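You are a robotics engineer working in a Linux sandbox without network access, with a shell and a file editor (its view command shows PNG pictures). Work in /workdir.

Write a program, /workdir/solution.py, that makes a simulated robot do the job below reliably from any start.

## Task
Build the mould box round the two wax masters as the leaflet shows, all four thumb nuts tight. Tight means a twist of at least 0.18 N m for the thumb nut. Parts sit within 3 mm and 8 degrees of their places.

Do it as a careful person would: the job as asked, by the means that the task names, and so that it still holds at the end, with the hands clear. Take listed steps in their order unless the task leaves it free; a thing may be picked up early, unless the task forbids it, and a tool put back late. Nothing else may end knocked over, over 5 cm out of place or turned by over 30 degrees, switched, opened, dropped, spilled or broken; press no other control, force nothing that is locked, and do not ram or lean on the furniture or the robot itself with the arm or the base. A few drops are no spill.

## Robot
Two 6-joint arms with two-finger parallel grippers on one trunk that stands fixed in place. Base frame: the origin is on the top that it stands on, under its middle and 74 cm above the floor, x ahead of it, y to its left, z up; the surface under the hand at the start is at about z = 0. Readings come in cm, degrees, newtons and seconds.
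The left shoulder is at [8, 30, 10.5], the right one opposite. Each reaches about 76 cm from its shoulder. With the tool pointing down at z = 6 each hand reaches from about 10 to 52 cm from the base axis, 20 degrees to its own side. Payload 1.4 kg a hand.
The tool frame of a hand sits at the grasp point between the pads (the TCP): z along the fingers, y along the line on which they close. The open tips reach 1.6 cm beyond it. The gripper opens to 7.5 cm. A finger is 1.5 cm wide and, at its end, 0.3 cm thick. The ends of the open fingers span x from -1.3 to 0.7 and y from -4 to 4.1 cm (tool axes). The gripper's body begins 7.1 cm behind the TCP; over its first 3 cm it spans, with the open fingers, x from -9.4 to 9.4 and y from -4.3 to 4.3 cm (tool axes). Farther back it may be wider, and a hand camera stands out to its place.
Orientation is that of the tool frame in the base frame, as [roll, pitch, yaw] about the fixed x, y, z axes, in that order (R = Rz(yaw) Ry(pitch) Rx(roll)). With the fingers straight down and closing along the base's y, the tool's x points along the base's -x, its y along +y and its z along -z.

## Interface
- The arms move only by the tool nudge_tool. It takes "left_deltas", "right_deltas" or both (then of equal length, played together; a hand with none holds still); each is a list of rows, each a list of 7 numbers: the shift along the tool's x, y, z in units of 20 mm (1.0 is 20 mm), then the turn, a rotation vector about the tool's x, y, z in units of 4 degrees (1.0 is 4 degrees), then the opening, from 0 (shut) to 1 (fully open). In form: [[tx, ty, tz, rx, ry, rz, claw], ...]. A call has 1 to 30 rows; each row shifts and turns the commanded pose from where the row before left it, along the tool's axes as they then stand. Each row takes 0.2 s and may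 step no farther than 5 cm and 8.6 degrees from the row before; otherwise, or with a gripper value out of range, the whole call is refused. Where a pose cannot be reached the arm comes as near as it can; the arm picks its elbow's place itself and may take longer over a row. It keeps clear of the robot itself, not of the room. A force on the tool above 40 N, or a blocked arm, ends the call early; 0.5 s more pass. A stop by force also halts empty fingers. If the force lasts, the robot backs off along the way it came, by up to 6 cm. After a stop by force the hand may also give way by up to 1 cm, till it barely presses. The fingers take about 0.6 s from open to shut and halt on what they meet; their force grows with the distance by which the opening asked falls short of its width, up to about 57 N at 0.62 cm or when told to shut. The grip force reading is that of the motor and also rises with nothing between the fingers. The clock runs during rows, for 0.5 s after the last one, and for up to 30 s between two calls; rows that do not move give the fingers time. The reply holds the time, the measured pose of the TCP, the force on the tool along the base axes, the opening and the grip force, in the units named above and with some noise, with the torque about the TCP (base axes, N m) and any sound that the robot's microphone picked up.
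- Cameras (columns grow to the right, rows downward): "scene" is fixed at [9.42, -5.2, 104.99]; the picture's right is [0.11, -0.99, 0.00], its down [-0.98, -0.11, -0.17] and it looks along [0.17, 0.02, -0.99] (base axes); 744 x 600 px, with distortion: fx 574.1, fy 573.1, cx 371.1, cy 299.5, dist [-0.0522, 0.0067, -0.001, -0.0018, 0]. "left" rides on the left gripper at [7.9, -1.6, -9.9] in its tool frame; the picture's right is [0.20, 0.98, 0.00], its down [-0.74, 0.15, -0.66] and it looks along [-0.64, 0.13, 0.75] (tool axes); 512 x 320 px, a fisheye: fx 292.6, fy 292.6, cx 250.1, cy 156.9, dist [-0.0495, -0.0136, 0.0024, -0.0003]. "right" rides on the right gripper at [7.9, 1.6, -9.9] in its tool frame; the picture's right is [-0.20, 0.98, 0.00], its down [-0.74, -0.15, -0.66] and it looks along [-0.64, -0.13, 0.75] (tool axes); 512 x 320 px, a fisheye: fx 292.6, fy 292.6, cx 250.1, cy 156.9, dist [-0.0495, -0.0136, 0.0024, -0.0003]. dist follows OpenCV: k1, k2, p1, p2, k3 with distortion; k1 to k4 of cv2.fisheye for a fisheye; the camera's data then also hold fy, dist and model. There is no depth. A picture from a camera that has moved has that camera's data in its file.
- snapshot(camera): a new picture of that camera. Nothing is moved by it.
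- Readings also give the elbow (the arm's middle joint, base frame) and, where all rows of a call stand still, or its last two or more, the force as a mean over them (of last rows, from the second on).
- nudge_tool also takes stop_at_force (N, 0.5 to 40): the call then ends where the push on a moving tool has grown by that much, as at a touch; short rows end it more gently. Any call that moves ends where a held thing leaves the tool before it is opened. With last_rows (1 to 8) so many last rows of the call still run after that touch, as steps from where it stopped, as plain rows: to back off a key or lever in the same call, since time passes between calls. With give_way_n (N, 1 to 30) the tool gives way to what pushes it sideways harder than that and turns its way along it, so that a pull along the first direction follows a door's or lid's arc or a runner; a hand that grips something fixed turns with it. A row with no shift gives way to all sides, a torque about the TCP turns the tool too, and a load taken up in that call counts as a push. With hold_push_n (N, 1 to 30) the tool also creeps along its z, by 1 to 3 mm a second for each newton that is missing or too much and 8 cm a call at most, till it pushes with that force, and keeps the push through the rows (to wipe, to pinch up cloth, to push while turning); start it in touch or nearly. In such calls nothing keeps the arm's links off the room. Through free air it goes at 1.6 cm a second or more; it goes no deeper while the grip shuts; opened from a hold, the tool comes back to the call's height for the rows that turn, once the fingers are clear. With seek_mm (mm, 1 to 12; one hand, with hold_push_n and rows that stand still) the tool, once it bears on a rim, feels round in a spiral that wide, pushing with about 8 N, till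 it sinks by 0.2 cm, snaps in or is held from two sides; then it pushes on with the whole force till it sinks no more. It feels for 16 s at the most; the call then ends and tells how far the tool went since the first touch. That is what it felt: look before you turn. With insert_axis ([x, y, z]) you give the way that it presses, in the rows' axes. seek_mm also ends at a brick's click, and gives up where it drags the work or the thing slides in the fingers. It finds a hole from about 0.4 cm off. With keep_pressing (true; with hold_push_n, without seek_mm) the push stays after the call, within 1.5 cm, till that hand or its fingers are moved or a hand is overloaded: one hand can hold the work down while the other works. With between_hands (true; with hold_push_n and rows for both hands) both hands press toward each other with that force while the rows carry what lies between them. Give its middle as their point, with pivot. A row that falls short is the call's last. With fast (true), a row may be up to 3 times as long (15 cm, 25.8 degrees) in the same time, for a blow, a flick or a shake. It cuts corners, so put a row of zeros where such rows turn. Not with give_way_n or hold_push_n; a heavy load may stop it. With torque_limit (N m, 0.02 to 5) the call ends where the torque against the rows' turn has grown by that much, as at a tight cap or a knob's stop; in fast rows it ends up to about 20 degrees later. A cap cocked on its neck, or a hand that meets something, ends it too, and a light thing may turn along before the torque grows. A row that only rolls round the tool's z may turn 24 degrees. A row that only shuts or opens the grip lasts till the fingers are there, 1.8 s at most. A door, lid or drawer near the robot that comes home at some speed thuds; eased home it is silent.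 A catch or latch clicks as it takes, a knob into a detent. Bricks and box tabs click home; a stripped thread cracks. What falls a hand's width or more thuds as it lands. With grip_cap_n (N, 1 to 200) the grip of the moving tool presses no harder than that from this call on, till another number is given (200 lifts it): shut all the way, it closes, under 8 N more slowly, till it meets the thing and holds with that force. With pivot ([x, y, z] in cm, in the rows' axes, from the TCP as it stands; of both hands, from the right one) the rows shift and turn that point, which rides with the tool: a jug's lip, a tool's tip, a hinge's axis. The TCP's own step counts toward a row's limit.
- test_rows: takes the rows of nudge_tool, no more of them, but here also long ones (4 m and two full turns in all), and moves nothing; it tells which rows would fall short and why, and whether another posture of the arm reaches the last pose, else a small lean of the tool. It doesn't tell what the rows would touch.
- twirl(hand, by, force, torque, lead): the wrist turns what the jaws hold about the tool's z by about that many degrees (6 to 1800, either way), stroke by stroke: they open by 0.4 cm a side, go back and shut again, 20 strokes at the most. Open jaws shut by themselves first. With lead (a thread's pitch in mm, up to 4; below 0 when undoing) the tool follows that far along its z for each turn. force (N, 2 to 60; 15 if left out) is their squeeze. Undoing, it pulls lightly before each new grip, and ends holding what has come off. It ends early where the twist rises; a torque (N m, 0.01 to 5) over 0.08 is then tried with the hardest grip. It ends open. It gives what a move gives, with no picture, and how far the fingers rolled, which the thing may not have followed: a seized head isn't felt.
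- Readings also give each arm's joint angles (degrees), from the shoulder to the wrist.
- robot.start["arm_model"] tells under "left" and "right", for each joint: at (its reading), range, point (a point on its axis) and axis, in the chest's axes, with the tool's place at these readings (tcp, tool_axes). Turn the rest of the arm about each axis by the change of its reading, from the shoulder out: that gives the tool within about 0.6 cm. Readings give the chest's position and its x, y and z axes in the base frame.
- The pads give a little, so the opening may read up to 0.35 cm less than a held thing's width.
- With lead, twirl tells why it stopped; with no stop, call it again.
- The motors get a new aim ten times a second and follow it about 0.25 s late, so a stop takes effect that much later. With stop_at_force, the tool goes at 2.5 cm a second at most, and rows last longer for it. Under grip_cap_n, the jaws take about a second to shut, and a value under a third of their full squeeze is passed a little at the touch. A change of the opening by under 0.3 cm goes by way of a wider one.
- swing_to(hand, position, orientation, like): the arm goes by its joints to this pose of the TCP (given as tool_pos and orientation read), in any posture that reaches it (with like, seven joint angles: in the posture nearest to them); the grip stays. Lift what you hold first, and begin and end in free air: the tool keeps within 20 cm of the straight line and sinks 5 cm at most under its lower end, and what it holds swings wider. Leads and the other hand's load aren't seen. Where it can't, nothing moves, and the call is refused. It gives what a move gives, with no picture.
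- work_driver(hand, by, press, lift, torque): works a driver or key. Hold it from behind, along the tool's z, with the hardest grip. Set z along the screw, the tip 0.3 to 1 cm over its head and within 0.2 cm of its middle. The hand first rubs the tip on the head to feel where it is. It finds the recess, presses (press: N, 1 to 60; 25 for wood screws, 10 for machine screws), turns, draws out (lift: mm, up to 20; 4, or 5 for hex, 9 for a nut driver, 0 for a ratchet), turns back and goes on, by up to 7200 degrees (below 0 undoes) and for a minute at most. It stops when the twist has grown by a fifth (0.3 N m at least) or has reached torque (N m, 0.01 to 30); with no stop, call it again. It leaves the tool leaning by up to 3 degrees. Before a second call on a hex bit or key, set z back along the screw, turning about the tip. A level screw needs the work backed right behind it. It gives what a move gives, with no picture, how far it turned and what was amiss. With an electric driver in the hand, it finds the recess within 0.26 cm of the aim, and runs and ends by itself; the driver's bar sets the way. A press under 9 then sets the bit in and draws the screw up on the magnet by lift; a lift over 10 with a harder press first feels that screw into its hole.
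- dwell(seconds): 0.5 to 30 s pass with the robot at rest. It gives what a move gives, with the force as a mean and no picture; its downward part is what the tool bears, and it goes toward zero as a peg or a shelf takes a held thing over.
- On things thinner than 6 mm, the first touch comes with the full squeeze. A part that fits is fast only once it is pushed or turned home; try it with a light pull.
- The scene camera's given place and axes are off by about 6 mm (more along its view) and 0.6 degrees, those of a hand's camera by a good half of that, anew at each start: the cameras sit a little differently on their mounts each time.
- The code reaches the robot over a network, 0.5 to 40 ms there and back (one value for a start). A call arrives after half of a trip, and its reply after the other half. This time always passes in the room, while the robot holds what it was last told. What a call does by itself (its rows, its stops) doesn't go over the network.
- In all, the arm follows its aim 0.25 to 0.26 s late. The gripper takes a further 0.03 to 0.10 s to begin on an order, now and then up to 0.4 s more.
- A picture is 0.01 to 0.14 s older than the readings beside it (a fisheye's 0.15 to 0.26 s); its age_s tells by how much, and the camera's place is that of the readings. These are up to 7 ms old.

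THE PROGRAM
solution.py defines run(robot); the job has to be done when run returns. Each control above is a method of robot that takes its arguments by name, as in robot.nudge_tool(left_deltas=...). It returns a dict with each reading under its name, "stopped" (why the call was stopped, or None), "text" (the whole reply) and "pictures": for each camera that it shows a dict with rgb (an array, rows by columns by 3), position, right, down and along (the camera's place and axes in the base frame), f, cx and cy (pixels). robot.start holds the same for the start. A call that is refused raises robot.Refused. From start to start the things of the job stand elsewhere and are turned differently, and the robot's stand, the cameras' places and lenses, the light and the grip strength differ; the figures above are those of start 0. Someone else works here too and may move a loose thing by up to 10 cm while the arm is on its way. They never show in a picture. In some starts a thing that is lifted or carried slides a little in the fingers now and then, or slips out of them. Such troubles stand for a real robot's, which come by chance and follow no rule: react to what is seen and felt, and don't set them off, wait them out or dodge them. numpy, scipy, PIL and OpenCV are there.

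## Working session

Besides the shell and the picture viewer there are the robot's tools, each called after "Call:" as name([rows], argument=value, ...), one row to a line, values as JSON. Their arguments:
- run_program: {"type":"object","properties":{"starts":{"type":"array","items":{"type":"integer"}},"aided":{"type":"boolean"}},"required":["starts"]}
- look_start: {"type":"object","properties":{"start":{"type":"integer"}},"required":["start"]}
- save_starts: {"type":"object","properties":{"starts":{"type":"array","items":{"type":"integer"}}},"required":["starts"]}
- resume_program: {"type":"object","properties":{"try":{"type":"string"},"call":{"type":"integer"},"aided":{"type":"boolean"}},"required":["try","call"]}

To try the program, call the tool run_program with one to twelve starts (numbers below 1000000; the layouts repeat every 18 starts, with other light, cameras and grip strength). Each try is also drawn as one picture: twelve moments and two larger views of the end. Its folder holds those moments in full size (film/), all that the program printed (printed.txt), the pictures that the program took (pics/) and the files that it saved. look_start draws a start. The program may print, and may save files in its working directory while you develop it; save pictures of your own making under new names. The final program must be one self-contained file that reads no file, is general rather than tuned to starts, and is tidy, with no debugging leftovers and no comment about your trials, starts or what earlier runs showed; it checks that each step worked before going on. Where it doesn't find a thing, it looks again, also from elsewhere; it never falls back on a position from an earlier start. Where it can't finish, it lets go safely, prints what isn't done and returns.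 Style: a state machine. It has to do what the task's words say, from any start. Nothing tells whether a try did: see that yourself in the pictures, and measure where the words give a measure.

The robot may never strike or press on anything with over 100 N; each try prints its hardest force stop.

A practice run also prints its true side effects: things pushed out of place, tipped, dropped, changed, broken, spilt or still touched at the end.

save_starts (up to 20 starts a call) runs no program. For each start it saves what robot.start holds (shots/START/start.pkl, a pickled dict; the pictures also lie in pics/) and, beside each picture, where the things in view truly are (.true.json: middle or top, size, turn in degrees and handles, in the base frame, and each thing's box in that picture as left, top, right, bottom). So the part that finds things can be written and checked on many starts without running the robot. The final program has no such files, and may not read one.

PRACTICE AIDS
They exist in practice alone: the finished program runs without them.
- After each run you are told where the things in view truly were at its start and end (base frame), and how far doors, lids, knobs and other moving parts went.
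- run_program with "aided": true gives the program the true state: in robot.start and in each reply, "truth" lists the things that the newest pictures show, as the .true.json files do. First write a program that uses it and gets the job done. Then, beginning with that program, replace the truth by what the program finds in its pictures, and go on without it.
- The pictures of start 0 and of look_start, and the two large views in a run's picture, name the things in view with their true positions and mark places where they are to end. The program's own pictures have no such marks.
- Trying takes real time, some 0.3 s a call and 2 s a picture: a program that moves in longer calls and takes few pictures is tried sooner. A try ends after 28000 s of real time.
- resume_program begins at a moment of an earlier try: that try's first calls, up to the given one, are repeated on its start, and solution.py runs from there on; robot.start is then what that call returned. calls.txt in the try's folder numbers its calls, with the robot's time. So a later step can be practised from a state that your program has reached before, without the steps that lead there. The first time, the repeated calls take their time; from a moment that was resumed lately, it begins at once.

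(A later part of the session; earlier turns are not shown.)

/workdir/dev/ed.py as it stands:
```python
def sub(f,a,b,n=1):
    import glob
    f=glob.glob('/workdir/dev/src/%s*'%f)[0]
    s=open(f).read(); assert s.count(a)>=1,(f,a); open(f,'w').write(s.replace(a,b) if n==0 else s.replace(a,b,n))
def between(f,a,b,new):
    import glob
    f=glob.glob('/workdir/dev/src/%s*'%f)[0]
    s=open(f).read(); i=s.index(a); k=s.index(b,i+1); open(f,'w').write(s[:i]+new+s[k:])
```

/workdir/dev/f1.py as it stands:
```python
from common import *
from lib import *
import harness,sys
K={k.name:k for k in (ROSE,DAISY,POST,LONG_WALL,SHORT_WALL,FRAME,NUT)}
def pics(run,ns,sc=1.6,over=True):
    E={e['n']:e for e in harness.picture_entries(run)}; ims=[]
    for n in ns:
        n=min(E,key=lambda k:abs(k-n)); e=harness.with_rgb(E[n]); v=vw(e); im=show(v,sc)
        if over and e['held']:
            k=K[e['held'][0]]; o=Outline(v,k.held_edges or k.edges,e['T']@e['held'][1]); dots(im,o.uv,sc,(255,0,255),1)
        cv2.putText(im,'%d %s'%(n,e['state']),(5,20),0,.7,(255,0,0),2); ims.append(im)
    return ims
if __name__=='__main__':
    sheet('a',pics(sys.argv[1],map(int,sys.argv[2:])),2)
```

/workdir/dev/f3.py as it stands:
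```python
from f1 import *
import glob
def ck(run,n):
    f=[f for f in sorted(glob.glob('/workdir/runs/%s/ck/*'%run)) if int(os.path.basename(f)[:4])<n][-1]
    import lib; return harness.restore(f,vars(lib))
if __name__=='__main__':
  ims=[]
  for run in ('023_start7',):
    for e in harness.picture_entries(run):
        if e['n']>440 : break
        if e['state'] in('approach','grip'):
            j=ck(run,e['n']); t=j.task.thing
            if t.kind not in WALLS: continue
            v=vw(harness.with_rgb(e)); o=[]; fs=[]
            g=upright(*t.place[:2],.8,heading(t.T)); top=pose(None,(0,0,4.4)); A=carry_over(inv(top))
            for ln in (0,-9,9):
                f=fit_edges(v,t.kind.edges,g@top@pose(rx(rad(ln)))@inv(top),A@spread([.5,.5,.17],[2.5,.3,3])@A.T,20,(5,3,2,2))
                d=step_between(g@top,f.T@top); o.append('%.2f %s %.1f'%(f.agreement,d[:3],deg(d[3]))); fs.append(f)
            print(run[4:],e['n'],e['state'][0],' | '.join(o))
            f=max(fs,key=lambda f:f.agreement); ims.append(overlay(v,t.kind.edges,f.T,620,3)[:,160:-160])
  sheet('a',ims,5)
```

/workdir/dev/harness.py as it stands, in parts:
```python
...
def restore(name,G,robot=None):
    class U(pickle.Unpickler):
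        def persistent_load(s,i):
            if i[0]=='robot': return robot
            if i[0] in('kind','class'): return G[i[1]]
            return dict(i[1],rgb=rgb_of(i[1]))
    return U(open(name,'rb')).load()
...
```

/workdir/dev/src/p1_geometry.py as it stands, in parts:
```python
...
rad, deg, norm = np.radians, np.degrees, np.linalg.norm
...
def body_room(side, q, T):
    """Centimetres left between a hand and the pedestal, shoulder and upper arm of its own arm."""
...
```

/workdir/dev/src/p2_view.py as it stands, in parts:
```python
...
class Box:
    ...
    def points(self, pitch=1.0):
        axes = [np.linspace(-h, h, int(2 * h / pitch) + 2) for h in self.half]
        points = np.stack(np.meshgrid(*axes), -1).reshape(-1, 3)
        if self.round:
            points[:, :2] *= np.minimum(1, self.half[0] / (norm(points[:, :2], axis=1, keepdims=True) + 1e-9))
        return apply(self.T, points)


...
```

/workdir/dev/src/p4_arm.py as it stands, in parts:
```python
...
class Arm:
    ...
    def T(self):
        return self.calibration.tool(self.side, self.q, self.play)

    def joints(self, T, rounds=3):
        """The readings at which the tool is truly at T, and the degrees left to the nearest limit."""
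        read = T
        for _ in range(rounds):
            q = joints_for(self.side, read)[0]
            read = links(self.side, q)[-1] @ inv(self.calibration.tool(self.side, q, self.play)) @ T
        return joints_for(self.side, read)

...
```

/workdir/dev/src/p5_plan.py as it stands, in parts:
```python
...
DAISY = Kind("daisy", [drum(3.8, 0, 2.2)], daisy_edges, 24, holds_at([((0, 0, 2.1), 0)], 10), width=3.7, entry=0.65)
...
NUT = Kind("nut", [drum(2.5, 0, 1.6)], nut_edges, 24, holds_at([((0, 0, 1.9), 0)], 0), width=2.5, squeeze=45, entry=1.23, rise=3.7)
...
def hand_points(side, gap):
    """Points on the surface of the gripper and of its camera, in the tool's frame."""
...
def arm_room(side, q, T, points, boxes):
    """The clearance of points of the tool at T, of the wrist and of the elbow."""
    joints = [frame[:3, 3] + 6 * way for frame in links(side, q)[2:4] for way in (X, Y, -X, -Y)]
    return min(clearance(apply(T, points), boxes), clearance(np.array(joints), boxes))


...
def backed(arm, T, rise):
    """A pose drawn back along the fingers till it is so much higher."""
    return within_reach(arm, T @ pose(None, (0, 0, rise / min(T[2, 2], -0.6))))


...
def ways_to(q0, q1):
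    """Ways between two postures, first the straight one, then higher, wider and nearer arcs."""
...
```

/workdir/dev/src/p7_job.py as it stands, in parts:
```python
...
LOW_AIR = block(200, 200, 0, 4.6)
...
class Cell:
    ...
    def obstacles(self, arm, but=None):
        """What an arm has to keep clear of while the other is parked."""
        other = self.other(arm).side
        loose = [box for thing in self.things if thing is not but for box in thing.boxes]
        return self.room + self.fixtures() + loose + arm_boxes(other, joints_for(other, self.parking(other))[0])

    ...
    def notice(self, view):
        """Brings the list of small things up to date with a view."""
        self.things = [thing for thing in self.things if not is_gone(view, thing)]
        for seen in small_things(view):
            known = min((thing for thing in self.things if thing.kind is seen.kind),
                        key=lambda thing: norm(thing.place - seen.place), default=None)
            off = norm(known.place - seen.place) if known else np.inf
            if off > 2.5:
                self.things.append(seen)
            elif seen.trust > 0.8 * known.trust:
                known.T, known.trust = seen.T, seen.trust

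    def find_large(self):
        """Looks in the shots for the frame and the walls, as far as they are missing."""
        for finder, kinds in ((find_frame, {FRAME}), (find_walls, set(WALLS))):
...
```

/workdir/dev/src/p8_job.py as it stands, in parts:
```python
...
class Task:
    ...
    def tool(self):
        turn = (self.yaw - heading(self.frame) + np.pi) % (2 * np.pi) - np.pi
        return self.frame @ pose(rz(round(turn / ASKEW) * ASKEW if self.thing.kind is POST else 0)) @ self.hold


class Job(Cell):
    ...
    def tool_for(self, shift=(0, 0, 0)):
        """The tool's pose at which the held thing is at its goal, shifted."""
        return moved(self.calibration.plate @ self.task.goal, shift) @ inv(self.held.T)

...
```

View /workdir/v/a.png

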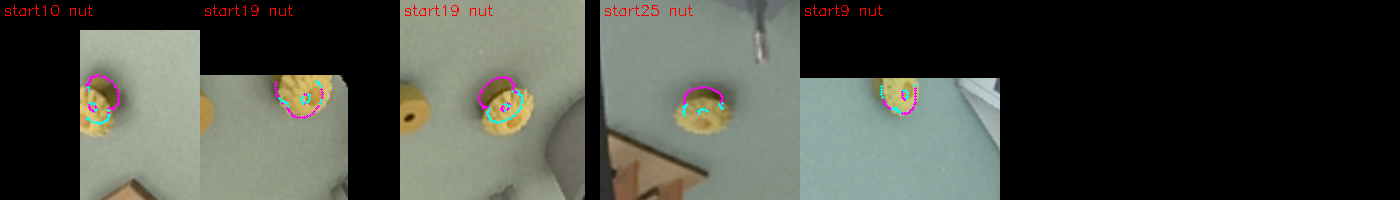

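```bash
cd /workdir/dev; python3 - <<'E'
from ed import *
sub('p7','''                known.T, known.trust = seen.T, seen.trust
''','''                known.T, known.trust = seen.T, seen.trust
        daisies = [thing.place for thing in self.things if thing.kind is DAISY]     # a part of one may pass for a nut
        self.things = [thing for thing in self.things if thing.kind is not NUT or all(norm(thing.place - at) > 2.6 for at in daisies)]
''')
E
cat > h5.py <<'E'
from f3 import *
import lib
lib.note=lambda *a:0
def why(j,arm,T):
    pts=np.vstack([hand_points(arm.side, round(arm.gap, 1))] + [box.points() for box in (j.held.boxes if j.held else [])]); B=j.obstacles(arm)+[LOW_AIR]
    goal,m=arm.joints(T); print('  from',arm.T[:3,3],deg(arm.q).round(),'to',T[:3,3],deg(goal).round(),'margin %.1f'%m)
    if m<0: return
    for way in list(ways_to(arm.q,goal))[::2]:
        R=[]
        for k,q in enumerate(way):
            t=arm.calibration.tool(arm.side,q,arm.play); r=[arm_room(arm.side,q,t,pts,[b]) for b in B]; R.append((min(min(r),body_room(arm.side,q,t)+1.3),k,B[np.argmin(r)].T[:3,3].round().tolist(),round(body_room(arm.side,q,t),1)))
        print('    ends %.1f %.1f worst %.1f at %d %s body %s'%(R[0][0],R[-1][0],*min(R)))
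for run,n in (('026_start9',508),('026_start9',517),('026_start11',238),('026_start18',218),('026_start18',220)):
    f=[f for f in sorted(glob.glob('/workdir/runs/%s/ck/%04d_*_recover'%(run,n)))][0]; j=harness.restore(f,vars(lib)); t=j.task; arm=j.arm; print(run,n,arm.side,j.held and j.held.kind.name)
    why(j,arm,backed(arm,t.tool,6) if not j.held else j.tool_for(j.held.kind.rise*Z))
E
python3 h5.py; grep -E "TROUBLE|task|>>|SLID" ../runs/026_start24/trace.txt | cut -c1-200 | grep -B2 -A1 TROUBLE; sed -n '/^205 /,/^230 /p' ../runs/026_start18/trace.txt | cut -c1-150
```

```text
026_start9 508 right None
  from [10.34 14.93  8.28] [ 93.  39. -29.  78.  -1. -96.] to [10.44 14.82  8.  ] [ 81.  39. -27.  77.  -1. 106.] margin 11.0
    ends 2.1 1.8 worst -1.9 at 28 [0.0, 0.0, 50.0] body 10.0
    ends 2.1 1.8 worst -3.1 at 27 [0.0, 0.0, 50.0] body 10.0
    ends 2.1 1.8 worst -0.3 at 26 [0.0, 0.0, 50.0] body 10.0
    ends 2.1 1.8 worst -4.2 at 29 [0.0, 0.0, 50.0] body 10.0
    ends 2.1 1.8 worst -4.5 at 38 [0.0, 0.0, 50.0] body 10.0
026_start9 517 right None
  from [10.33 14.84  9.95] [ 92.  38. -32.  77.  -0. -78.] to [ 9.82 14.03  8.  ] [ 86.  40. -31.  71.  -6.  38.] margin 16.9
    ends 3.0 0.7 worst -0.6 at 40 [0.0, 0.0, 50.0] body 10.0
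    ends 3.0 0.7 worst -1.7 at 34 [0.0, 0.0, 50.0] body 10.0
    ends 3.0 0.7 worst 0.1 at 35 [4.0, 30.0, 23.0] body 10.0
    ends 3.0 0.7 worst -4.3 at 38 [0.0, 0.0, 50.0] body 10.0
    ends 3.0 0.7 worst -4.0 at 44 [0.0, 0.0, 50.0] body 10.0
026_start11 238 right None
  from [ 8.47 13.99 12.18] [ 86.  41. -43.  82.  -7.  66.] to [ 9.94 13.64  9.79] [ 87.  39. -35.  77.  11. -62.] margin 11.3
    ends 3.0 3.0 worst -1.8 at 18 [0.0, 0.0, 50.0] body 10.0
    ends 3.0 3.0 worst -3.5 at 20 [0.0, 0.0, 50.0] body 10.0
    ends 3.0 3.0 worst -0.7 at 21 [0.0, 0.0, 50.0] body 10.0
    ends 3.0 3.0 worst -4.4 at 15 [0.0, 0.0, 50.0] body 10.0
    ends 3.0 3.0 worst -4.4 at 40 [0.0, 0.0, 50.0] body 10.0
026_start18 218 left post
  from [44.12 31.03  9.73] [ 3. 18. -0. 56. -9. 26.] to [37.53  0.7  15.33] [-38.  58. -76. 111.  -2. -38.] margin -22.8
026_start18 220 left post
  from [44.11 30.98 14.16] [  3.  18. -10.  66.  -9.  26.] to [37.53  0.7  15.33] [-38.  58. -76. 111.  -2. -38.] margin -22.8
118 task post [21.01 14.47 -0.04] left cost 1.8 tilt 10 [4.  6.  1.6] sweep 0 seat
125   >> stopped in row 10 (left hand): the held thing left the tool; the commanded pose is now the measured one
125 TROUBLE stopped in row 10 (left hand): the held thing left the tool; the commanded pose is now the measured one
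131 task post [21.04 14.67 -0.  ] left cost 1.7 tilt 10 [-4.   6.   1.6] sweep 0 seat
142 SLID
142 TROUBLE there is no free way
144 TROUBLE there is no free way
152 task post [21.11 14.68  0.12] left cost 1.8 tilt 10 [4.  6.  1.6] sweep 0 seat
--
577 task nut [50.81 38.56  0.  ] left cost 2.7 tilt 10 [4.  6.  7.7] sweep 210 seat
589 SLID
589 TROUBLE there is no free way
591 TROUBLE there is no free way
599 task nut [50.61 38.35  0.13] left cost 2.5 tilt 10 [4.  6.  7.7] sweep 210 seat
205 sight 0.84 share 0.15 [-0.01 -0.05  0.02]
205 PLACED post 0.89 share 0.76 [ 0.02 -0.    0.04] lean 0.2
205 == choose 348
205 task post [45.84 30.33  0.05] left cost 2.5 tilt 19 [4.  6.  1.6] sweep 0 seat
205 == approach 348
210 locate 0.91 share 1.00 level 0.21 z 0.09 lean 0.2 [-0.04  0.01  0.04]
210 == grip 357
214 locate 0.78 share 1.00 level 0.21 z 0.20 lean 0.1 [ 0.04 -0.01  0.11]
216 gap 2.12 off [-0.03  0.02 -0.18]
216 == lift 364
218   in hand 0.15 share 0.62 [ 0.06 -0.03  0.01] [ 0.19  0.   -0.17] gap 2.09
218   in hand 0.66 share 0.81 [-0.39 -0.03  1.55] [ -0.08 -22.1   -0.5 ] gap 2.09
218 SLID
218 == carry 367
218 TROUBLE there is no free way
218 == recover 367
220 == carry 370
220 TROUBLE there is no free way
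220 == recover 370
221 == carry 370
222 == set_down 372
223   in hand 0.61 share 0.81 [ 0.01 -0.   -0.03] [ 0.04 -0.16 -0.24] gap 2.09
223   in hand 0.61 share 0.81 [ 0.03 -0.01 -0.08] [ 0.05 -0.31 -0.27] gap 2.09
225    at [0.12 0.02 0.12] lean 0.4 [0.2, 0.1, 4.1] gap 2.09
227   >> left hand out of reach, approached as far as the arm can: row 4 (row 4: joint 4 at its end (1 is at the shoulder); short
227 TROUBLE out of reach
227 == recover 379
229 == choose 381
229 task post [45.77 30.29  0.2 ] left cost 2.2 tilt 19 [4.  6.  1.6] sweep 0 seat
229 == approach 381
232 locate 0.93 share 1.00 level 0.21 z 0.12 lean 0.2 [-0.05  0.02  0.05]
232 == grip 386
235 locate 0.81 share 1.00 level 0.21 z 0.19 lean 0.1 [ 0.03 -0.01  0.07]
236 gap 2.12 off [-0.11  0.01 -0.07]
236 == lift 391
238   in hand 0.81 share 0.61 [ 0.04  0.02 -0.08] [-0.41  0.06  0.22] gap 2.12
238   in hand 0.81 share 0.61 [ 0.05  0.02 -0.1 ] [-0.4  -0.04  0.21] gap 2.12
238 == carry 394
240 sight 0.81 share 0.02 [-0.01  0.05 -0.  ]
240   in hand 0.69 share 0.62 [ 0.06  0.02 -0.08] [-0.37  0.12  0.16] gap 2.12
240   in hand 0.73 share 0.64 [0.4  0.03 0.24] [ 0.46 12.44 -0.08] gap 2.12
240 == slip_on 397
242 sight 0.85 share 0.27 [ 0.02 -0.02  0.  ]
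242   in hand 0.65 share 0.61 [ 0.04  0.03 -0.07] [-0.4   0.05  0.11] gap 2.12
242   in hand 0.68 share 0.61 [ 0.08  0.01 -0.2 ] [-0.38 -1.11  0.08] gap 2.12
248    at [-0.01 -0.05  7.03] lean 0.1 [0.7, -0.4, -0.3] gap 2.12
251    at [-0.03 -0.01  6.3 ] lean 0.1 [0.9, -0.7, 0.4] gap 2.12
252    at [-0.03  0.05  5.83] lean 0.1 [0.1, -0.8, -0.7] gap 2.12
253    at [0.08 0.04 0.1 ] lean 0.3 [0.8, 0.6, 1.1] gap 2.12
253 == release 414
255 == inspect 417
256 sight 0.75 share 0.11 [0.06 0.07 0.04]
256 PLACED post 0.98 share 0.67 [0.   0.02 0.06] lean 0.2
256 == choose 417
256 task long wall [ 45.09 -28.29   0.78] right cost 2.8 tilt 10 [4.  0.  1.6] sweep 0 seat
256 == approach 417
260 locate 0.96 share 0.78 level 0.18 z 0.84 lean 0.7 [0.07 0.12 0.07]
260 == grip 427
263 locate 0.97 share 0.76 level 0.18 z 0.82 lean 0.1 [ 0.02 -0.11 -0.03]
266 gap 0.32 off [ 0.08  0.08 -0.12]
266 == lift 434
268   in hand 0.95 share 0.33 [-0.31 -0.05 -0.05] [ 0.28 -0.22 -0.45] gap 0.32
268   in hand 0.97 share 0.33 [-0.22 -0.01 -0.48] [ 0.41 -1.35 -0.26] gap 0.32
268 == carry 437
270 sight 0.76 share 0.37 [ 0.01 -0.04 -0.07]
270   in hand 0.93 share 0.28 [-0.19 -0.05 -0.04] [ 0.25  0.19 -0.1 ] gap 0.32
270   in hand 0.96 share 0.26 [-0.06 -0.01 -0.46] [0.38 0.25 0.02] gap 0.32
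270 == tilt_in 442
278    corner [ 0.24 -0.1   4.22]
283    at [0.12 0.1  3.6 ] lean 0.3 [0.0, -0.3, 0.8] gap 0.32
284    at [ 0.09  0.03 -0.16] lean 0.2 [-0.7, 0.0, 2.2] gap 0.32
284 == release 455
286 == inspect 458
288 sight 0.80 share 0.42 [ 0.01 -0.07 -0.01]
288 PLACED long wall 0.98 share 0.45 [-0.01  0.   -0.01] lean 0.2
288 == choose 460
288 task long wall [ 49.31 -28.71   0.78] right cost 2.6 tilt 10 [-4.   0.   1.6] sweep 0 seat
288 == approach 460
292 locate 0.66 share 1.00 level 0.19 z 0.77 lean 0.2 [ 0.01 -0.1  -0.01]
292 == grip 468
296 locate 0.93 share 0.84 level 0.19 z 0.91 lean 0.4 [-0.01  0.17  0.14]
299 gap 0.32 off [ 0.02 -0.01 -0.06]
299 == lift 477
301   in hand 0.80 share 0.36 [-0.03 -0.02  0.01] [ 0.39 -0.5  -0.28] gap 0.32
301   in hand 0.83 share 0.36 [-0.19 -0.07  0.35] [ 0.23 -1.57 -0.21] gap 0.32
301 == carry 479
304 sight 0.83 share 0.43 [-0.01 -0.01 -0.  ]
304   in hand 0.89 share 0.36 [-0.04 -0.    0.01] [ 0.43 -0.5  -0.49] gap 0.32
304   in hand 0.95 share 0.36 [-0.2  -0.04  0.31] [ 0.33 -2.2  -0.53] gap 0.32
304 == tilt_in 488
309    corner [-0.22 -0.01  3.89]
314    at [ 0.01 -0.02  3.11] lean 0.6 [-1.0, -0.3, 0.0] gap 0.32
315    at [0.02 0.05 0.14] lean 0.2 [-0.1, -0.2, 5.8] gap 0.32
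315 == release 498
317 == inspect 502
319 sight 0.74 share 0.43 [ 0.03 -0.03  0.01]
319 PLACED long wall 0.99 share 0.44 [-0.01  0.   -0.06] lean 0.5
319 == choose 503
319 task short wall [ 36.73 -27.43   0.77] right cost 2.6 tilt 10 [ 0.  -6.   1.6] sweep 0 seat
319 == approach 503
323 locate 0.91 share 1.00 level 0.15 z 0.82 lean 1.7 [0.23 0.1  0.06]
323 == grip 508
326 locate 0.87 share 1.00 level 0.15 z 0.94 lean 0.2 [-0.04 -0.11  0.12]
329 gap 0.32 off [-0.01  0.04 -0.18]
329 == lift 516
331   in hand 0.97 share 0.44 [-0.14 -0.01  0.01] [ 0.22 -0.52 -0.27] gap 0.32
331   in hand 0.98 share 0.44 [-0.17 -0.02  0.01] [ 0.27 -1.59 -0.25] gap 0.32
331 == carry 518
333 sight 0.85 share 0.40 [ 0.03  0.01 -0.05]
333   in hand 0.97 share 0.44 [-0.14 -0.01  0.  ] [ 0.11 -0.43 -0.24] gap 0.32
333   in hand 0.98 share 0.44 [-0.15 -0.01 -0.03] [ 0.15 -1.33 -0.18] gap 0.32
333 == tilt_in 522
340    corner [0.24 0.02 4.25]
345    at [ 0.08 -0.    3.61] lean 0.7 [-0.7, -0.6, 0.2] gap 0.32
346    at [ 0.05 -0.04  0.17] lean 0.7 [-0.3, 0.2, 3.9] gap 0.32
346 == release 535
348 == inspect 538
350 sight 0.83 share 0.35 [-0.02 -0.04 -0.05]
350 PLACED short wall 0.96 share 0.60 [ 0.  -0.   0.1] lean 0.4
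350 == choose 540
350 task short wall [ 40.81 -27.49   0.8 ] right cost 2.7 tilt 10 [0.  6.  1.6] sweep 0 seat
350 == approach 540
353 locate 0.84 share 1.00 level 0.15 z 0.78 lean 0.7 [ 0.21 -0.32 -0.02]
353 == grip 545
356 locate 0.87 share 1.00 level 0.15 z 0.87 lean 0.3 [-0.03 -0.08  0.09]
359 gap 0.32 off [ 0.05 -0.04 -0.17]
359 == lift 552
361   in hand 0.87 share 0.45 [-0.14 -0.03  0.01] [ 0.55 -0.32 -0.48] gap 0.32
361   in hand 0.89 share 0.44 [-0.1  -0.01 -0.22] [ 0.59 -1.39 -0.39] gap 0.32
361 == carry 555
363 sight 0.87 share 0.43 [-0.04  0.   -0.04]
363   in hand 0.91 share 0.37 [-0.03 -0.    0.01] [ 0.15 -0.08 -0.06] gap 0.32
363   in hand 0.92 share 0.37 [-0.08 -0.01  0.04] [ 0.12 -0.6  -0.15] gap 0.32
363 == tilt_in 561
370    corner [0.2  0.03 4.27]
375    at [0.   0.06 3.63] lean 0.6 [0.1, 0.4, 0.0] gap 0.32
376    at [0.02 0.05 0.04] lean 0.3 [0.5, 1.3, 2.1] gap 0.32
376 == release 573
378 == inspect 577
380 sight 0.87 share 0.25 [-0.   -0.03 -0.  ]
380 PLACED short wall 0.95 share 0.44 [ 0.    0.01 -0.05] lean 0.4
380 == choose 578
380 task frame [48.75  5.81  1.2 ] left cost 2.6 tilt 19 [0.  0.  6.1] sweep 0 seat
380 == approach 578
384 locate 0.87 share 0.81 level 0.14 z 1.25 lean 0.0 [-0.03 -0.05  0.05]
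384 == grip 589
387 locate 0.79 share 0.80 level 0.14 z 1.28 lean 0.2 [ 0.04 -0.07  0.03]
388 gap 1.94 off [-0.1   0.06 -0.07]
388 == lift 595
390   in hand 0.84 share 0.71 [-0.02  0.02 -0.14] [-0.37 -0.36 -0.19] gap 1.94
390   in hand 0.84 share 0.71 [-0.02  0.02 -0.14] [-0.38 -0.37 -0.19] gap 1.94
390 == carry 597
392 sight 0.76 share 0.26 [-0.07 -0.07 -0.07]
392   in hand 0.84 share 0.71 [-0.02  0.04 -0.12] [-0.38 -0.35 -0.27] gap 1.94
392   in hand 0.84 share 0.71 [-0.02  0.05 -0.11] [-0.43 -0.37 -0.27] gap 1.94
392 == slip_on 600
394 sight 0.83 share 0.22 [ 0.03  0.02 -0.02]
394   in hand 0.85 share 0.71 [-0.03  0.04 -0.11] [-0.38 -0.35 -0.26] gap 1.94
394   in hand 0.85 share 0.71 [-0.03  0.04 -0.12] [-0.36 -0.36 -0.25] gap 1.94
400    at [-0.06 -0.05  2.54] lean 0.2 [2.1, -2.6, 0.0] gap 1.94
403    at [-0.01 -0.01  1.81] lean 0.1 [0.0, 0.2, 0.1] gap 1.94
404    at [-0.01 -0.01  1.23] lean 0.2 [-1.3, 0.7, -0.8] gap 1.94
405    at [0.02 0.   0.01] lean 0.6 [0.6, -1.0, 2.3] gap 1.94
405 == release 613
407 == inspect 616
408 sight 0.37 share 0.25 [0. 0. 0.]
408 PLACED frame 0.90 share 0.68 [-0.11  0.02  0.01] lean 0.3
408 == choose 616
408 task nut [28.78  7.67  0.02] right cost 2.7 tilt 0 [-4.  -6.   7.7] sweep 239 seat
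408 == approach 616
412 locate 0.92 share 1.00 level 0.14 z 0.02 lean 0.0 [-0.   -0.01  0.02]
412 == grip 634
415 locate 0.90 share 1.00 level 0.15 z 0.12 lean 0.0 [-0.02 -0.11  0.09]
418 gap 2.38 off [ 0.02 -0.01 -0.12]
418 == lift 642
420   in hand 0.98 share 0.52 [-0.02  0.   -0.04] [-0.   -0.09  0.  ] gap 2.38
420   in hand 0.99 share 0.52 [ 0.01  0.01 -0.08] [-0.04 -0.32  0.  ] gap 2.38
420 == carry 644
422 sight 0.91 share 0.10 [-0.05 -0.06  0.02]
422   in hand 0.98 share 0.52 [-0.02  0.01 -0.04] [ 0.02 -0.02  0.  ] gap 2.38
422   in hand 0.98 share 0.52 [ 0.04  0.01 -0.11] [0.01 0.31 0.  ] gap 2.38
422 == slip_on 648
424 sight 0.88 share 0.09 [0.   0.   0.01]
424   in hand 0.97 share 0.52 [-0.    0.   -0.05] [0.04 0.03 0.  ] gap 2.38
424   in hand 0.97 share 0.53 [ 0.07  0.02 -0.13] [0.04 0.63 0.  ] gap 2.38
430    at [0.04 0.01 0.91] lean 0.1 [0.8, -0.3, -1.9] gap 2.38
433    at [ 0.05 -0.07  0.22] lean 0.4 [0.8, 0.4, 0.0] gap 2.38
434    at [ 0.12 -0.05 -0.05] lean 0.6 [-0.4, -0.8, 3.1] gap 2.38
435    at [-0.02  0.19 -0.15] lean 0.7 [1.2, 0.6, 1.9] gap 2.38
435    twist 0.0
436    at [-0.05  0.07 -0.05] lean 0.3 [-1.1, 0.5, -10.7] gap 2.38
437 == release 667
439 == inspect 669
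440 sight 0.65 share 0.11 [ 0.   -0.05  0.  ]
440 PLACED nut 0.93 share 1.00 [-0.01  0.08 -0.13] lean 0.5
440 == choose 669
440 == reach_nut 669
440 spin right tilt 0 159.5424672158431 239.99999999999997
444 sight 0.92 share 0.08 [-0.05 -0.02  0.01]
445 == spin 681
446    stroke 0.03 gap 2.38 [ 0.02 -0.01 -0.13] [1.7, 0.6, 0.8] 688.9
448    nut 0.79 [ 0.04 -0.08  0.4 ]
449    stroke 0.01 gap 2.38 [-0.03 -0.04 -0.01] [-0.7, -0.1, 0.8] 700.8
451    nut 0.79 [ 0.03 -0.08  0.27]
452    stroke 0.02 gap 2.38 [-0.04 -0.01 -0.02] [0.9, -1.4, 0.0] 712.1
454    nut 0.79 [ 0.03 -0.09  0.24]
455    stroke 0.08 gap 2.38 [-0.02  0.05 -0.08] [0.7, 0.5, -0.2] 725.0
457    nut 0.81 [ 0.05 -0.06  0.13]
459    stroke 0.05 gap 2.38 [-0.04  0.08 -0.03] [0.9, -0.3, -0.7] 740.8
461    nut 0.80 [ 0.03 -0.07  0.12]
463    stroke 0.02 gap 2.38 [-0.04  0.07 -0.09] [-0.7, -0.9, 0.3] 759.5
465    nut 0.85 [ 0.02 -0.04  0.12]
467    stroke 0.02 gap 2.38 [ 0.03  0.03 -0.09] [1.0, 0.2, -0.5] 776.4
469    nut 0.82 [ 0.04 -0.08 -0.03]
471    stroke 0.03 gap 2.38 [-0.02 -0.06 -0.07] [0.9, -1.4, -0.3] 794.9
473    nut 0.80 [ 0.04 -0.07 -0.1 ]
474   >> stopped in row 5 (right hand): the torque grew by the amount asked; the commanded pose is now the measured one
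474    stroke -0.03 gap 2.38 [-0.03 -0.06  0.03] [0.5, 0.5, 0.8] 802.2
476    nut 0.90 [ 0.02 -0.04  0.02]
476 == tighten 804
482    tighten 4 0.09 [-0.03, 0.03, 0.02] turned 2.8 2.34
483    tighten 8 0.09 [-0.03, 0.03, 0.02] turned 6.9 2.34
484    tighten 12 0.05 [-0.03, 0.03, 0.02] turned 10.6 2.34
485    tighten 16 0.12 [-0.03, 0.03, 0.02] turned 14.4 2.34
486    tighten 20 0.16 [-0.03, 0.03, 0.02] turned 18.1 2.34
487    tighten 24 0.20 [-0.03, 0.03, 0.02] turned 22.0 2.34
488    tighten 28 0.24 [-0.03, 0.03, 0.02] turned 25.5 2.34
489    tighten 32 0.30 [-0.03, 0.03, 0.02] turned 29.1 2.34
490    tighten 36 0.38 [-0.03, 0.03, 0.02] turned 32.6 2.34
492    nut 0.76 [-0.03 -0.04  0.02]
493 == choose 824
493 task nut [25.11 30.84 -0.01] left cost 3.2 tilt 10 [-4.   6.   7.7] sweep 190 seat
493 == approach 824
497 TROUBLE the nut is not where it was
497 == recover 837
499 == choose 839
499 == search 839
502 == choose 842
502 task nut [31.26 32.06 -0.01] left cost 2.7 tilt 10 [-4.   6.   7.7] sweep 190 seat
502 == approach 842
505 locate 0.91 share 1.00 level 0.18 z 0.07 lean 0.0 [-0.04 -0.01  0.06]
505 == grip 852
507 locate 0.84 share 1.00 level 0.18 z 0.21 lean 0.1 [-0.05 -0.02  0.14]
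508 gap 2.41 off [-0.    0.01 -0.06]
508 == lift 856
510   in hand 0.98 share 0.54 [ 0.07 -0.   -0.02] [-0.12 -0.04  0.02] gap 2.41
510   in hand 0.99 share 0.53 [ 0.11 -0.01 -0.07] [-0.11  0.15  0.02] gap 2.41
510 == carry 859
512 sight 0.72 share 0.10 [ 0.01 -0.03  0.  ]
512   in hand 0.98 share 0.54 [ 0.07 -0.   -0.01] [-0.11 -0.03  0.02] gap 2.41
512   in hand 0.99 share 0.53 [ 0.11 -0.01 -0.06] [-0.11  0.19  0.02] gap 2.41
512 == slip_on 862
514 sight 0.75 share 0.15 [0.01 0.03 0.01]
514   in hand 0.97 share 0.54 [ 0.08 -0.   -0.03] [-0.1  -0.05  0.02] gap 2.41
514   in hand 0.98 share 0.53 [ 0.12 -0.01 -0.08] [-0.09  0.12  0.01] gap 2.41
520    at [ 0.01 -0.09  0.9 ] lean 0.2 [2.1, -2.4, -0.3] gap 2.41
523    at [-0.   -0.04  0.36] lean 0.1 [-0.3, 0.2, -1.1] gap 2.41
524    at [ 0.01 -0.04 -0.13] lean 0.3 [1.2, -1.2, 2.1] gap 2.41
525    at [ 0.11 -0.03 -0.18] lean 0.4 [3.0, -1.4, 2.1] gap 2.41
525    twist 0.03
526    at [ 0.03  0.13 -0.11] lean 0.7 [-0.8, 1.7, -6.7] gap 2.41
527 == release 880
529 == inspect 883
530 sight 0.60 share 0.14 [ 0.03 -0.02 -0.01]
530 PLACED nut 0.91 share 1.00 [ 0.12  0.09 -0.14] lean 0.2
530 == choose 883
530 == reach_nut 883
530 spin left tilt 10 47.674128953186255 200.00000000000003
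534 sight 0.88 share 0.03 [-0.01 -0.02  0.01]
535 == spin 894
536    stroke 0.03 gap 2.38 [ 0.06  0.01 -0.06] [0.7, -0.5, -0.1] 900.4
538    nut 0.86 [-0.04 -0.03  0.54]
539    stroke 0.03 gap 2.45 [0.14 0.06 0.02] [0.7, 0.1, 0.2] 911.2
541    nut 0.81 [-0.03 -0.04  0.45]
542    stroke 0.03 gap 2.45 [ 0.07  0.04 -0.05] [0.3, -0.5, -0.2] 923.7
544    nut 0.84 [-0.05 -0.02  0.44]
545    stroke -0.01 gap 2.38 [ 0.08  0.02 -0.  ] [0.9, -0.3, 0.6] 934.2
547    nut 0.82 [-0.04 -0.03  0.37]
548    stroke 0.0 gap 2.45 [ 0.1   0.05 -0.05] [1.7, -0.8, -0.6] 944.9
550    nut 0.81 [-0.07 -0.02  0.25]
551    stroke 0.05 gap 2.41 [0.09 0.04 0.  ] [1.5, 0.0, 0.0] 956.2
553    nut 0.81 [-0.09 -0.01  0.17]
554    stroke 0.06 gap 2.41 [ 0.04  0.06 -0.03] [-0.8, -0.3, -0.1] 973.0
556    nut 0.83 [-0.01 -0.05  0.18]
557    stroke 0.03 gap 2.45 [ 0.1   0.03 -0.08] [1.7, -1.9, 0.3] 988.7
559    nut 0.82 [-0.05 -0.03  0.1 ]
560    stroke -0.02 gap 2.38 [ 0.13 -0.   -0.12] [3.1, -2.7, 0.6] 1005.5
562    nut 0.83 [-0.02 -0.05  0.05]
563   >> stopped in row 23 (left hand): the torque grew by the amount asked; the commanded pose is now the measured one
563    stroke -0.02 gap 2.41 [ 0.15  0.11 -0.15] [-0.9, 0.1, 0.5] 1019.4
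565    nut 0.82 [-0.03 -0.05  0.02]
565 == tighten 1023
571    tighten 4 0.05 [0.0, 0.02, -0.01] turned 3.3 2.38
572    tighten 8 0.09 [0.0, 0.02, -0.01] turned 6.8 2.38
573    tighten 12 0.06 [0.0, 0.02, -0.01] turned 10.6 2.38
574    tighten 16 0.15 [0.0, 0.02, -0.01] turned 14.5 2.38
575    tighten 20 0.12 [0.0, 0.02, -0.01] turned 18.2 2.38
576    tighten 24 0.17 [0.0, 0.02, -0.01] turned 22.0 2.38
577    tighten 28 0.19 [0.0, 0.02, -0.01] turned 25.6 2.38
578    tighten 32 0.21 [0.0, 0.02, -0.01] turned 29.1 2.38
579    tighten 36 0.31 [0.0, 0.02, -0.01] turned 32.7 2.38
580    tighten 40 0.32 [0.0, 0.02, -0.01] turned 36.5 2.38
581    tighten 44 0.33 [0.0, 0.02, -0.01] turned 40.8 2.34
582    tighten 48 0.39 [0.0, 0.02, -0.01] turned 44.1 2.34
584    nut 0.71 [-0.01  0.02  0.09]
585 == choose 1047
585 task nut [32.67 14.52 -0.04] left cost 3.6 tilt 19 [4.  6.  7.7] sweep 140 seat
585 == approach 1047
588 locate 0.90 share 1.00 level 0.14 z 0.04 lean 0.0 [-0.04  0.02  0.04]
588 == grip 1057
590 locate 0.77 share 1.00 level 0.14 z 0.07 lean 0.0 [-0.04 -0.05  0.02]
592 gap 2.41 off [-0.07 -0.07 -0.01]
592 == lift 1063
594   in hand 0.91 share 0.48 [-0.07 -0.   -0.  ] [-0.03 -0.13  0.01] gap 2.41
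594   in hand 0.92 share 0.49 [-0.14  0.01  0.08] [-0.07 -1.21  0.03] gap 2.41
594 == carry 1065
596 sight 0.99 share 0.02 [ 0.01 -0.    0.01]
596   in hand 0.90 share 0.48 [-0.06 -0.   -0.  ] [ 0.01 -0.01 -0.  ] gap 2.41
596   in hand 0.90 share 0.48 [-0.07 -0.    0.01] [ 0.01 -0.02 -0.  ] gap 2.41
596 == slip_on 1069
598 sight 0.74 share 0.02 [-0. -0. -0.]
598   in hand 0.97 share 0.48 [-0.06 -0.   -0.01] [-0.01 -0.07  0.01] gap 2.41
598   in hand 0.97 share 0.48 [-0.08 -0.    0.02] [ 0.   -0.35  0.  ] gap 2.41
601    at [ 0.03 -0.04  0.89] lean 0.1 [1.1, 0.1, -0.1] gap 2.41
604    at [0.03 0.02 0.14] lean 0.1 [1.0, -0.8, -0.7] gap 2.41
605    at [ 0.    0.01 -0.13] lean 0.2 [1.2, -1.7, 1.6] gap 2.41
606    at [-0.05 -0.05 -0.16] lean 0.3 [0.8, -0.4, -0.5] gap 2.41
606    twist 0.03
607    at [-0.04  0.   -0.11] lean 0.6 [-1.5, 1.6, -8.1] gap 2.41
608 == release 1083
610 == inspect 1086
611 sight 0.64 share 0.15 [ 0.05  0.02 -0.  ]
611 PLACED nut 0.74 share 1.00 [ 0.01  0.05 -0.09] lean 0.5
611 == choose 1086
611 == reach_nut 1086
611 spin left tilt 19 26.18985159576262 140.0
614 sight 0.00 share 0.00 [0. 0. 0.]
617 == spin 1096
618    stroke -0.01 gap 2.41 [-0.02 -0.05  0.08] [-0.2, -0.5, -1.3] 1100.8
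620    nut 0.72 [-0.02 -0.04  0.58]
621    stroke 0.08 gap 2.38 [ 0.01 -0.09  0.17] [-0.5, 0.5, 1.4] 1109.3
623    nut 0.76 [-0.02 -0.02  0.53]
624    stroke 0.04 gap 2.45 [-0.02 -0.11  0.04] [-0.3, 0.0, 0.8] 1117.4
626    nut 0.76 [-0.02 -0.03  0.5 ]
627    stroke -0.02 gap 2.41 [-0.07 -0.13 -0.16] [-0.5, 1.7, -0.7] 1125.5
629    nut 0.74 [-0.02 -0.04  0.45]
630    stroke 0.05 gap 2.38 [ 0.02 -0.08 -0.08] [-2.1, 1.8, 0.6] 1134.0
632    nut 0.76 [-0.02 -0.04  0.39]
633    stroke 0.03 gap 2.45 [ 0.02 -0.03 -0.05] [-1.8, 0.5, 0.0] 1142.9
635    nut 0.74 [-0.02 -0.04  0.32]
636    stroke -0.05 gap 2.41 [ 0.   -0.1   0.03] [0.6, -1.3, 0.1] 1152.4
638    nut 0.74 [-0.02 -0.03  0.33]
639    stroke 0.04 gap 2.41 [-0.   -0.02 -0.21] [-0.8, -0.4, -0.3] 1161.7
641    nut 0.74 [-0.03 -0.03  0.31]
642    stroke 0.04 gap 2.45 [-0.   -0.07 -0.12] [-1.8, 1.7, -0.5] 1171.8
644    nut 0.71 [-0.02 -0.04  0.25]
645    stroke 0.03 gap 2.38 [-0.02 -0.1   0.02] [-0.5, -0.6, 0.7] 1179.9
647    nut 0.73 [-0.02 -0.03  0.22]
648    stroke 0.06 gap 2.41 [-0.   -0.04 -0.07] [-0.8, 0.7, -0.2] 1188.8
650    nut 0.70 [-0.04 -0.02  0.16]
651    stroke 0.01 gap 2.45 [ 0.02 -0.04 -0.17] [-0.3, 0.6, -0.3] 1199.7
653    nut 0.74 [-0.03 -0.02  0.16]
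654    stroke 0.0 gap 2.38 [-0.   -0.05 -0.16] [0.3, 0.5, -0.1] 1211.4
656    nut 0.72 [-0.03 -0.04  0.05]
657    stroke 0.02 gap 2.41 [-0.   -0.08 -0.08] [-0.4, 1.4, 0.2] 1223.6
659    nut 0.72 [-0.02 -0.04  0.06]
660   >> stopped in row 11 (left hand): the torque grew by the amount asked; the commanded pose is now the measured one
660    stroke -0.02 gap 2.45 [ 0.    0.04 -0.17] [-1.3, 0.7, -0.1] 1232.2
662    nut 0.75 [-0.02 -0.04  0.06]
662 == tighten 1235
668    tighten 4 -0.01 [0.04, 0.04, 0.01] turned 3.0 2.41
669    tighten 8 0.01 [0.04, 0.04, 0.01] turned 6.5 2.41
670    tighten 12 0.05 [0.04, 0.04, 0.01] turned 9.9 2.41
671    tighten 16 0.10 [0.04, 0.04, 0.01] turned 13.8 2.41
672    tighten 20 0.16 [0.04, 0.04, 0.01] turned 17.1 2.41
673    tighten 24 0.19 [0.04, 0.04, 0.01] turned 20.5 2.41
674    tighten 28 0.23 [0.04, 0.04, 0.01] turned 24.1 2.41
675    tighten 32 0.29 [0.04, 0.04, 0.01] turned 27.6 2.41
676    tighten 36 0.29 [0.04, 0.04, 0.01] turned 31.3 2.38
677    tighten 40 0.30 [0.04, 0.04, 0.01] turned 35.0 2.38
678    tighten 44 0.31 [0.04, 0.04, 0.01] turned 38.4 2.34
679    tighten 48 0.38 [0.04, 0.04, 0.01] turned 42.0 2.34
681    nut 0.72 [0.   0.03 0.01]
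682 == choose 1258
682 task nut [14.24 22.41  0.01] right cost 4.7 tilt 45 [ 4.  -6.   7.7] sweep 149 seat
682 == approach 1258
687 locate 0.64 share 1.00 level 0.21 z 0.11 lean 0.0 [-0.14 -0.36  0.1 ]
687 == grip 1271
688   >> right hand out of reach, approached as far as the arm can: row 6 (row 6: the arm would meet the robot's body; short by 0
688 TROUBLE out of reach
688 == recover 1273
690 == choose 1275
690 task nut [14.1  22.05  0.11] right cost 5.3 tilt 45 [ 4.  -6.   7.7] sweep 149 seat
690 == approach 1275
694 locate 0.63 share 1.00 level 0.20 z 0.11 lean 0.0 [ 0.22 -0.19  0.11]
694 == grip 1281
697 locate 0.45 share 1.00 level 0.21 z 0.18 lean 0.1 [ 0.1  -0.12  0.08]
697 TROUBLE the nut is not between the fingers
697 == recover 1285
699 == choose 1287
699 task nut [14.1  21.88  0.11] right cost 6.4 tilt 10 [ 4.  -6.   7.7] sweep 220 seat
699 == approach 1287
703 locate 0.92 share 1.00 level 0.21 z 0.14 lean 0.0 [-0.11 -0.02  0.14]
703 == grip 1297
707 locate 0.85 share 1.00 level 0.21 z 0.15 lean 0.0 [-0.17 -0.04  0.01]
709 gap 2.48 off [ 0.02 -0.09  0.14]
709 == lift 1305
711   in hand 0.89 share 0.57 [ 0.04  0.01 -0.01] [ 0.25 -0.01 -0.05] gap 2.48
711   in hand 0.91 share 0.54 [ 0.16  0.05 -0.16] [ 0.37  0.66 -0.08] gap 2.48
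711 == carry 1308
713 sight 0.75 share 0.15 [0.03 0.02 0.01]
713   in hand 0.75 share 0.55 [-0.06  0.02  0.1 ] [-0.01 -0.14  0.01] gap 2.48
713   in hand 0.79 share 0.55 [-0.2   0.    0.27] [ 0.02 -1.44  0.  ] gap 2.48
713 == slip_on 1313
715 sight 0.83 share 0.16 [0.02 0.02 0.  ]
715   in hand 0.76 share 0.55 [ 0.06  0.03 -0.02] [ 0.07  0.06 -0.02] gap 2.48
715   in hand 0.77 share 0.54 [ 0.13  0.04 -0.12] [ 0.02  0.81 -0.02] gap 2.48
718    at [ 0.02 -0.02  0.87] lean 0.1 [1.4, 0.4, 0.1] gap 2.48
721    at [ 0.01 -0.03  0.25] lean 0.1 [-0.8, -0.2, 0.2] gap 2.48
722    at [ 0.02  0.   -0.18] lean 0.2 [1.9, 0.2, 2.8] gap 2.45
723    at [ 0.05 -0.   -0.31] lean 0.6 [-0.1, 1.1, 1.1] gap 2.45
723    twist 0.02
724    at [-0.05 -0.08 -0.23] lean 1.0 [-2.1, -1.2, -7.3] gap 2.41
725 == release 1330
727 == inspect 1332
728 sight 0.48 share 0.07 [0. 0. 0.]
728 PLACED nut 0.78 share 1.00 [-0.12  0.02 -0.09] lean 0.4
728 == choose 1332
728 == reach_nut 1332
728 spin right tilt 0 141.2676116031564 230.0
732 sight 0.77 share 0.23 [-0.02 -0.    0.01]
733 == spin 1344
734    stroke 0.03 gap 2.41 [-0.03  0.07  0.  ] [0.0, 0.1, -0.4] 1352.2
736    nut 0.82 [ 0.04 -0.05  0.43]
737    stroke 0.04 gap 2.45 [-0.05  0.05 -0.01] [0.8, -0.4, 1.4] 1364.5
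739    nut 0.80 [ 0.03 -0.05  0.38]
740    stroke 0.02 gap 2.38 [-0.01  0.08 -0.02] [0.4, 0.1, 0.2] 1377.0
742    nut 0.75 [ 0.03 -0.05  0.27]
743    stroke 0.01 gap 2.45 [-0.03  0.07 -0.01] [1.3, -0.3, -0.4] 1389.5
745    nut 0.72 [ 0.04 -0.05  0.16]
747    stroke -0.01 gap 2.45 [-0.03  0.04 -0.04] [1.6, 0.8, 0.3] 1406.7
749    nut 0.72 [ 0.03 -0.07  0.1 ]
751    stroke 0.05 gap 2.38 [-0.03  0.09 -0.03] [0.5, -0.1, -0.8] 1424.4
753    nut 0.77 [ 0.04 -0.03  0.12]
755    stroke 0.05 gap 2.45 [-0.03  0.06 -0.16] [0.4, 0.4, -1.0] 1442.0
757    nut 0.72 [ 0.05 -0.06 -0.07]
759    stroke 0.05 gap 2.41 [-0.02  0.08 -0.02] [-0.6, 0.2, 0.0] 1458.5
761    nut 0.75 [ 0.03 -0.07 -0.1 ]
762   >> stopped in row 17 (right hand): the torque grew by the amount asked; the commanded pose is now the measured one
762    stroke 0.0 gap 2.38 [0.01 0.04 0.08] [-0.3, -1.1, 1.2] 1470.5
764    nut 0.75 [ 0.03 -0.07 -0.14]
764 == tighten 1474
770    tighten 4 0.06 [0.03, -0.01, 0.01] turned 2.8 2.34
771    tighten 8 0.11 [0.03, -0.01, 0.01] turned 6.3 2.34
772    tighten 12 0.17 [0.03, -0.01, 0.01] turned 10.1 2.34
773    tighten 16 0.16 [0.03, -0.01, 0.01] turned 13.6 2.34
774    tighten 20 0.26 [0.03, -0.01, 0.01] turned 17.2 2.34
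775    tighten 24 0.30 [0.03, -0.01, 0.01] turned 20.7 2.34
776    tighten 28 0.36 [0.03, -0.01, 0.01] turned 24.6 2.34
778    nut 0.85 [-0.04 -0.02  0.06]
779 == choose 1491
779 == doubt_nuts 1491
779 == choose 1491
779 == reach_nut 1491
779 spin right tilt 0 96.79426529616227 114.59155902616465
782 sight 0.75 share 0.30 [-0.    0.01 -0.01]
783 == tighten 1498
789    tighten 4 0.17 [0.0, -0.01, 0.03] turned 1.6 2.34
790    tighten 8 0.35 [0.0, -0.01, 0.03] turned 4.7 2.34
792    nut 0.80 [-0.   -0.07  0.06]
793 == choose 1509
793 == reach_nut 1509
793 spin right tilt 10 110.77161771030617 114.59155902616465
796 sight 0.91 share 0.03 [ 0.02  0.   -0.  ]
799 == tighten 1517
805    tighten 4 0.33 [-0.02, 0.01, 0.01] turned 1.2 2.34
806    tighten 8 0.47 [-0.02, 0.01, 0.01] turned 4.5 2.34
808    nut 0.81 [ 0.01 -0.04  0.03]
809 == choose 1529
809 == reach_nut 1529
809 spin right tilt 10 94.89267739863458 100.0
812 sight 0.42 share 0.04 [0. 0. 0.]
814 == tighten 1535
820    tighten 4 0.36 [0.01, -0.01, 0.02] turned 0.9 2.41
822    nut 0.78 [-0.01 -0.03 -0.02]
823 == choose 1545
823 == finish 1545
```

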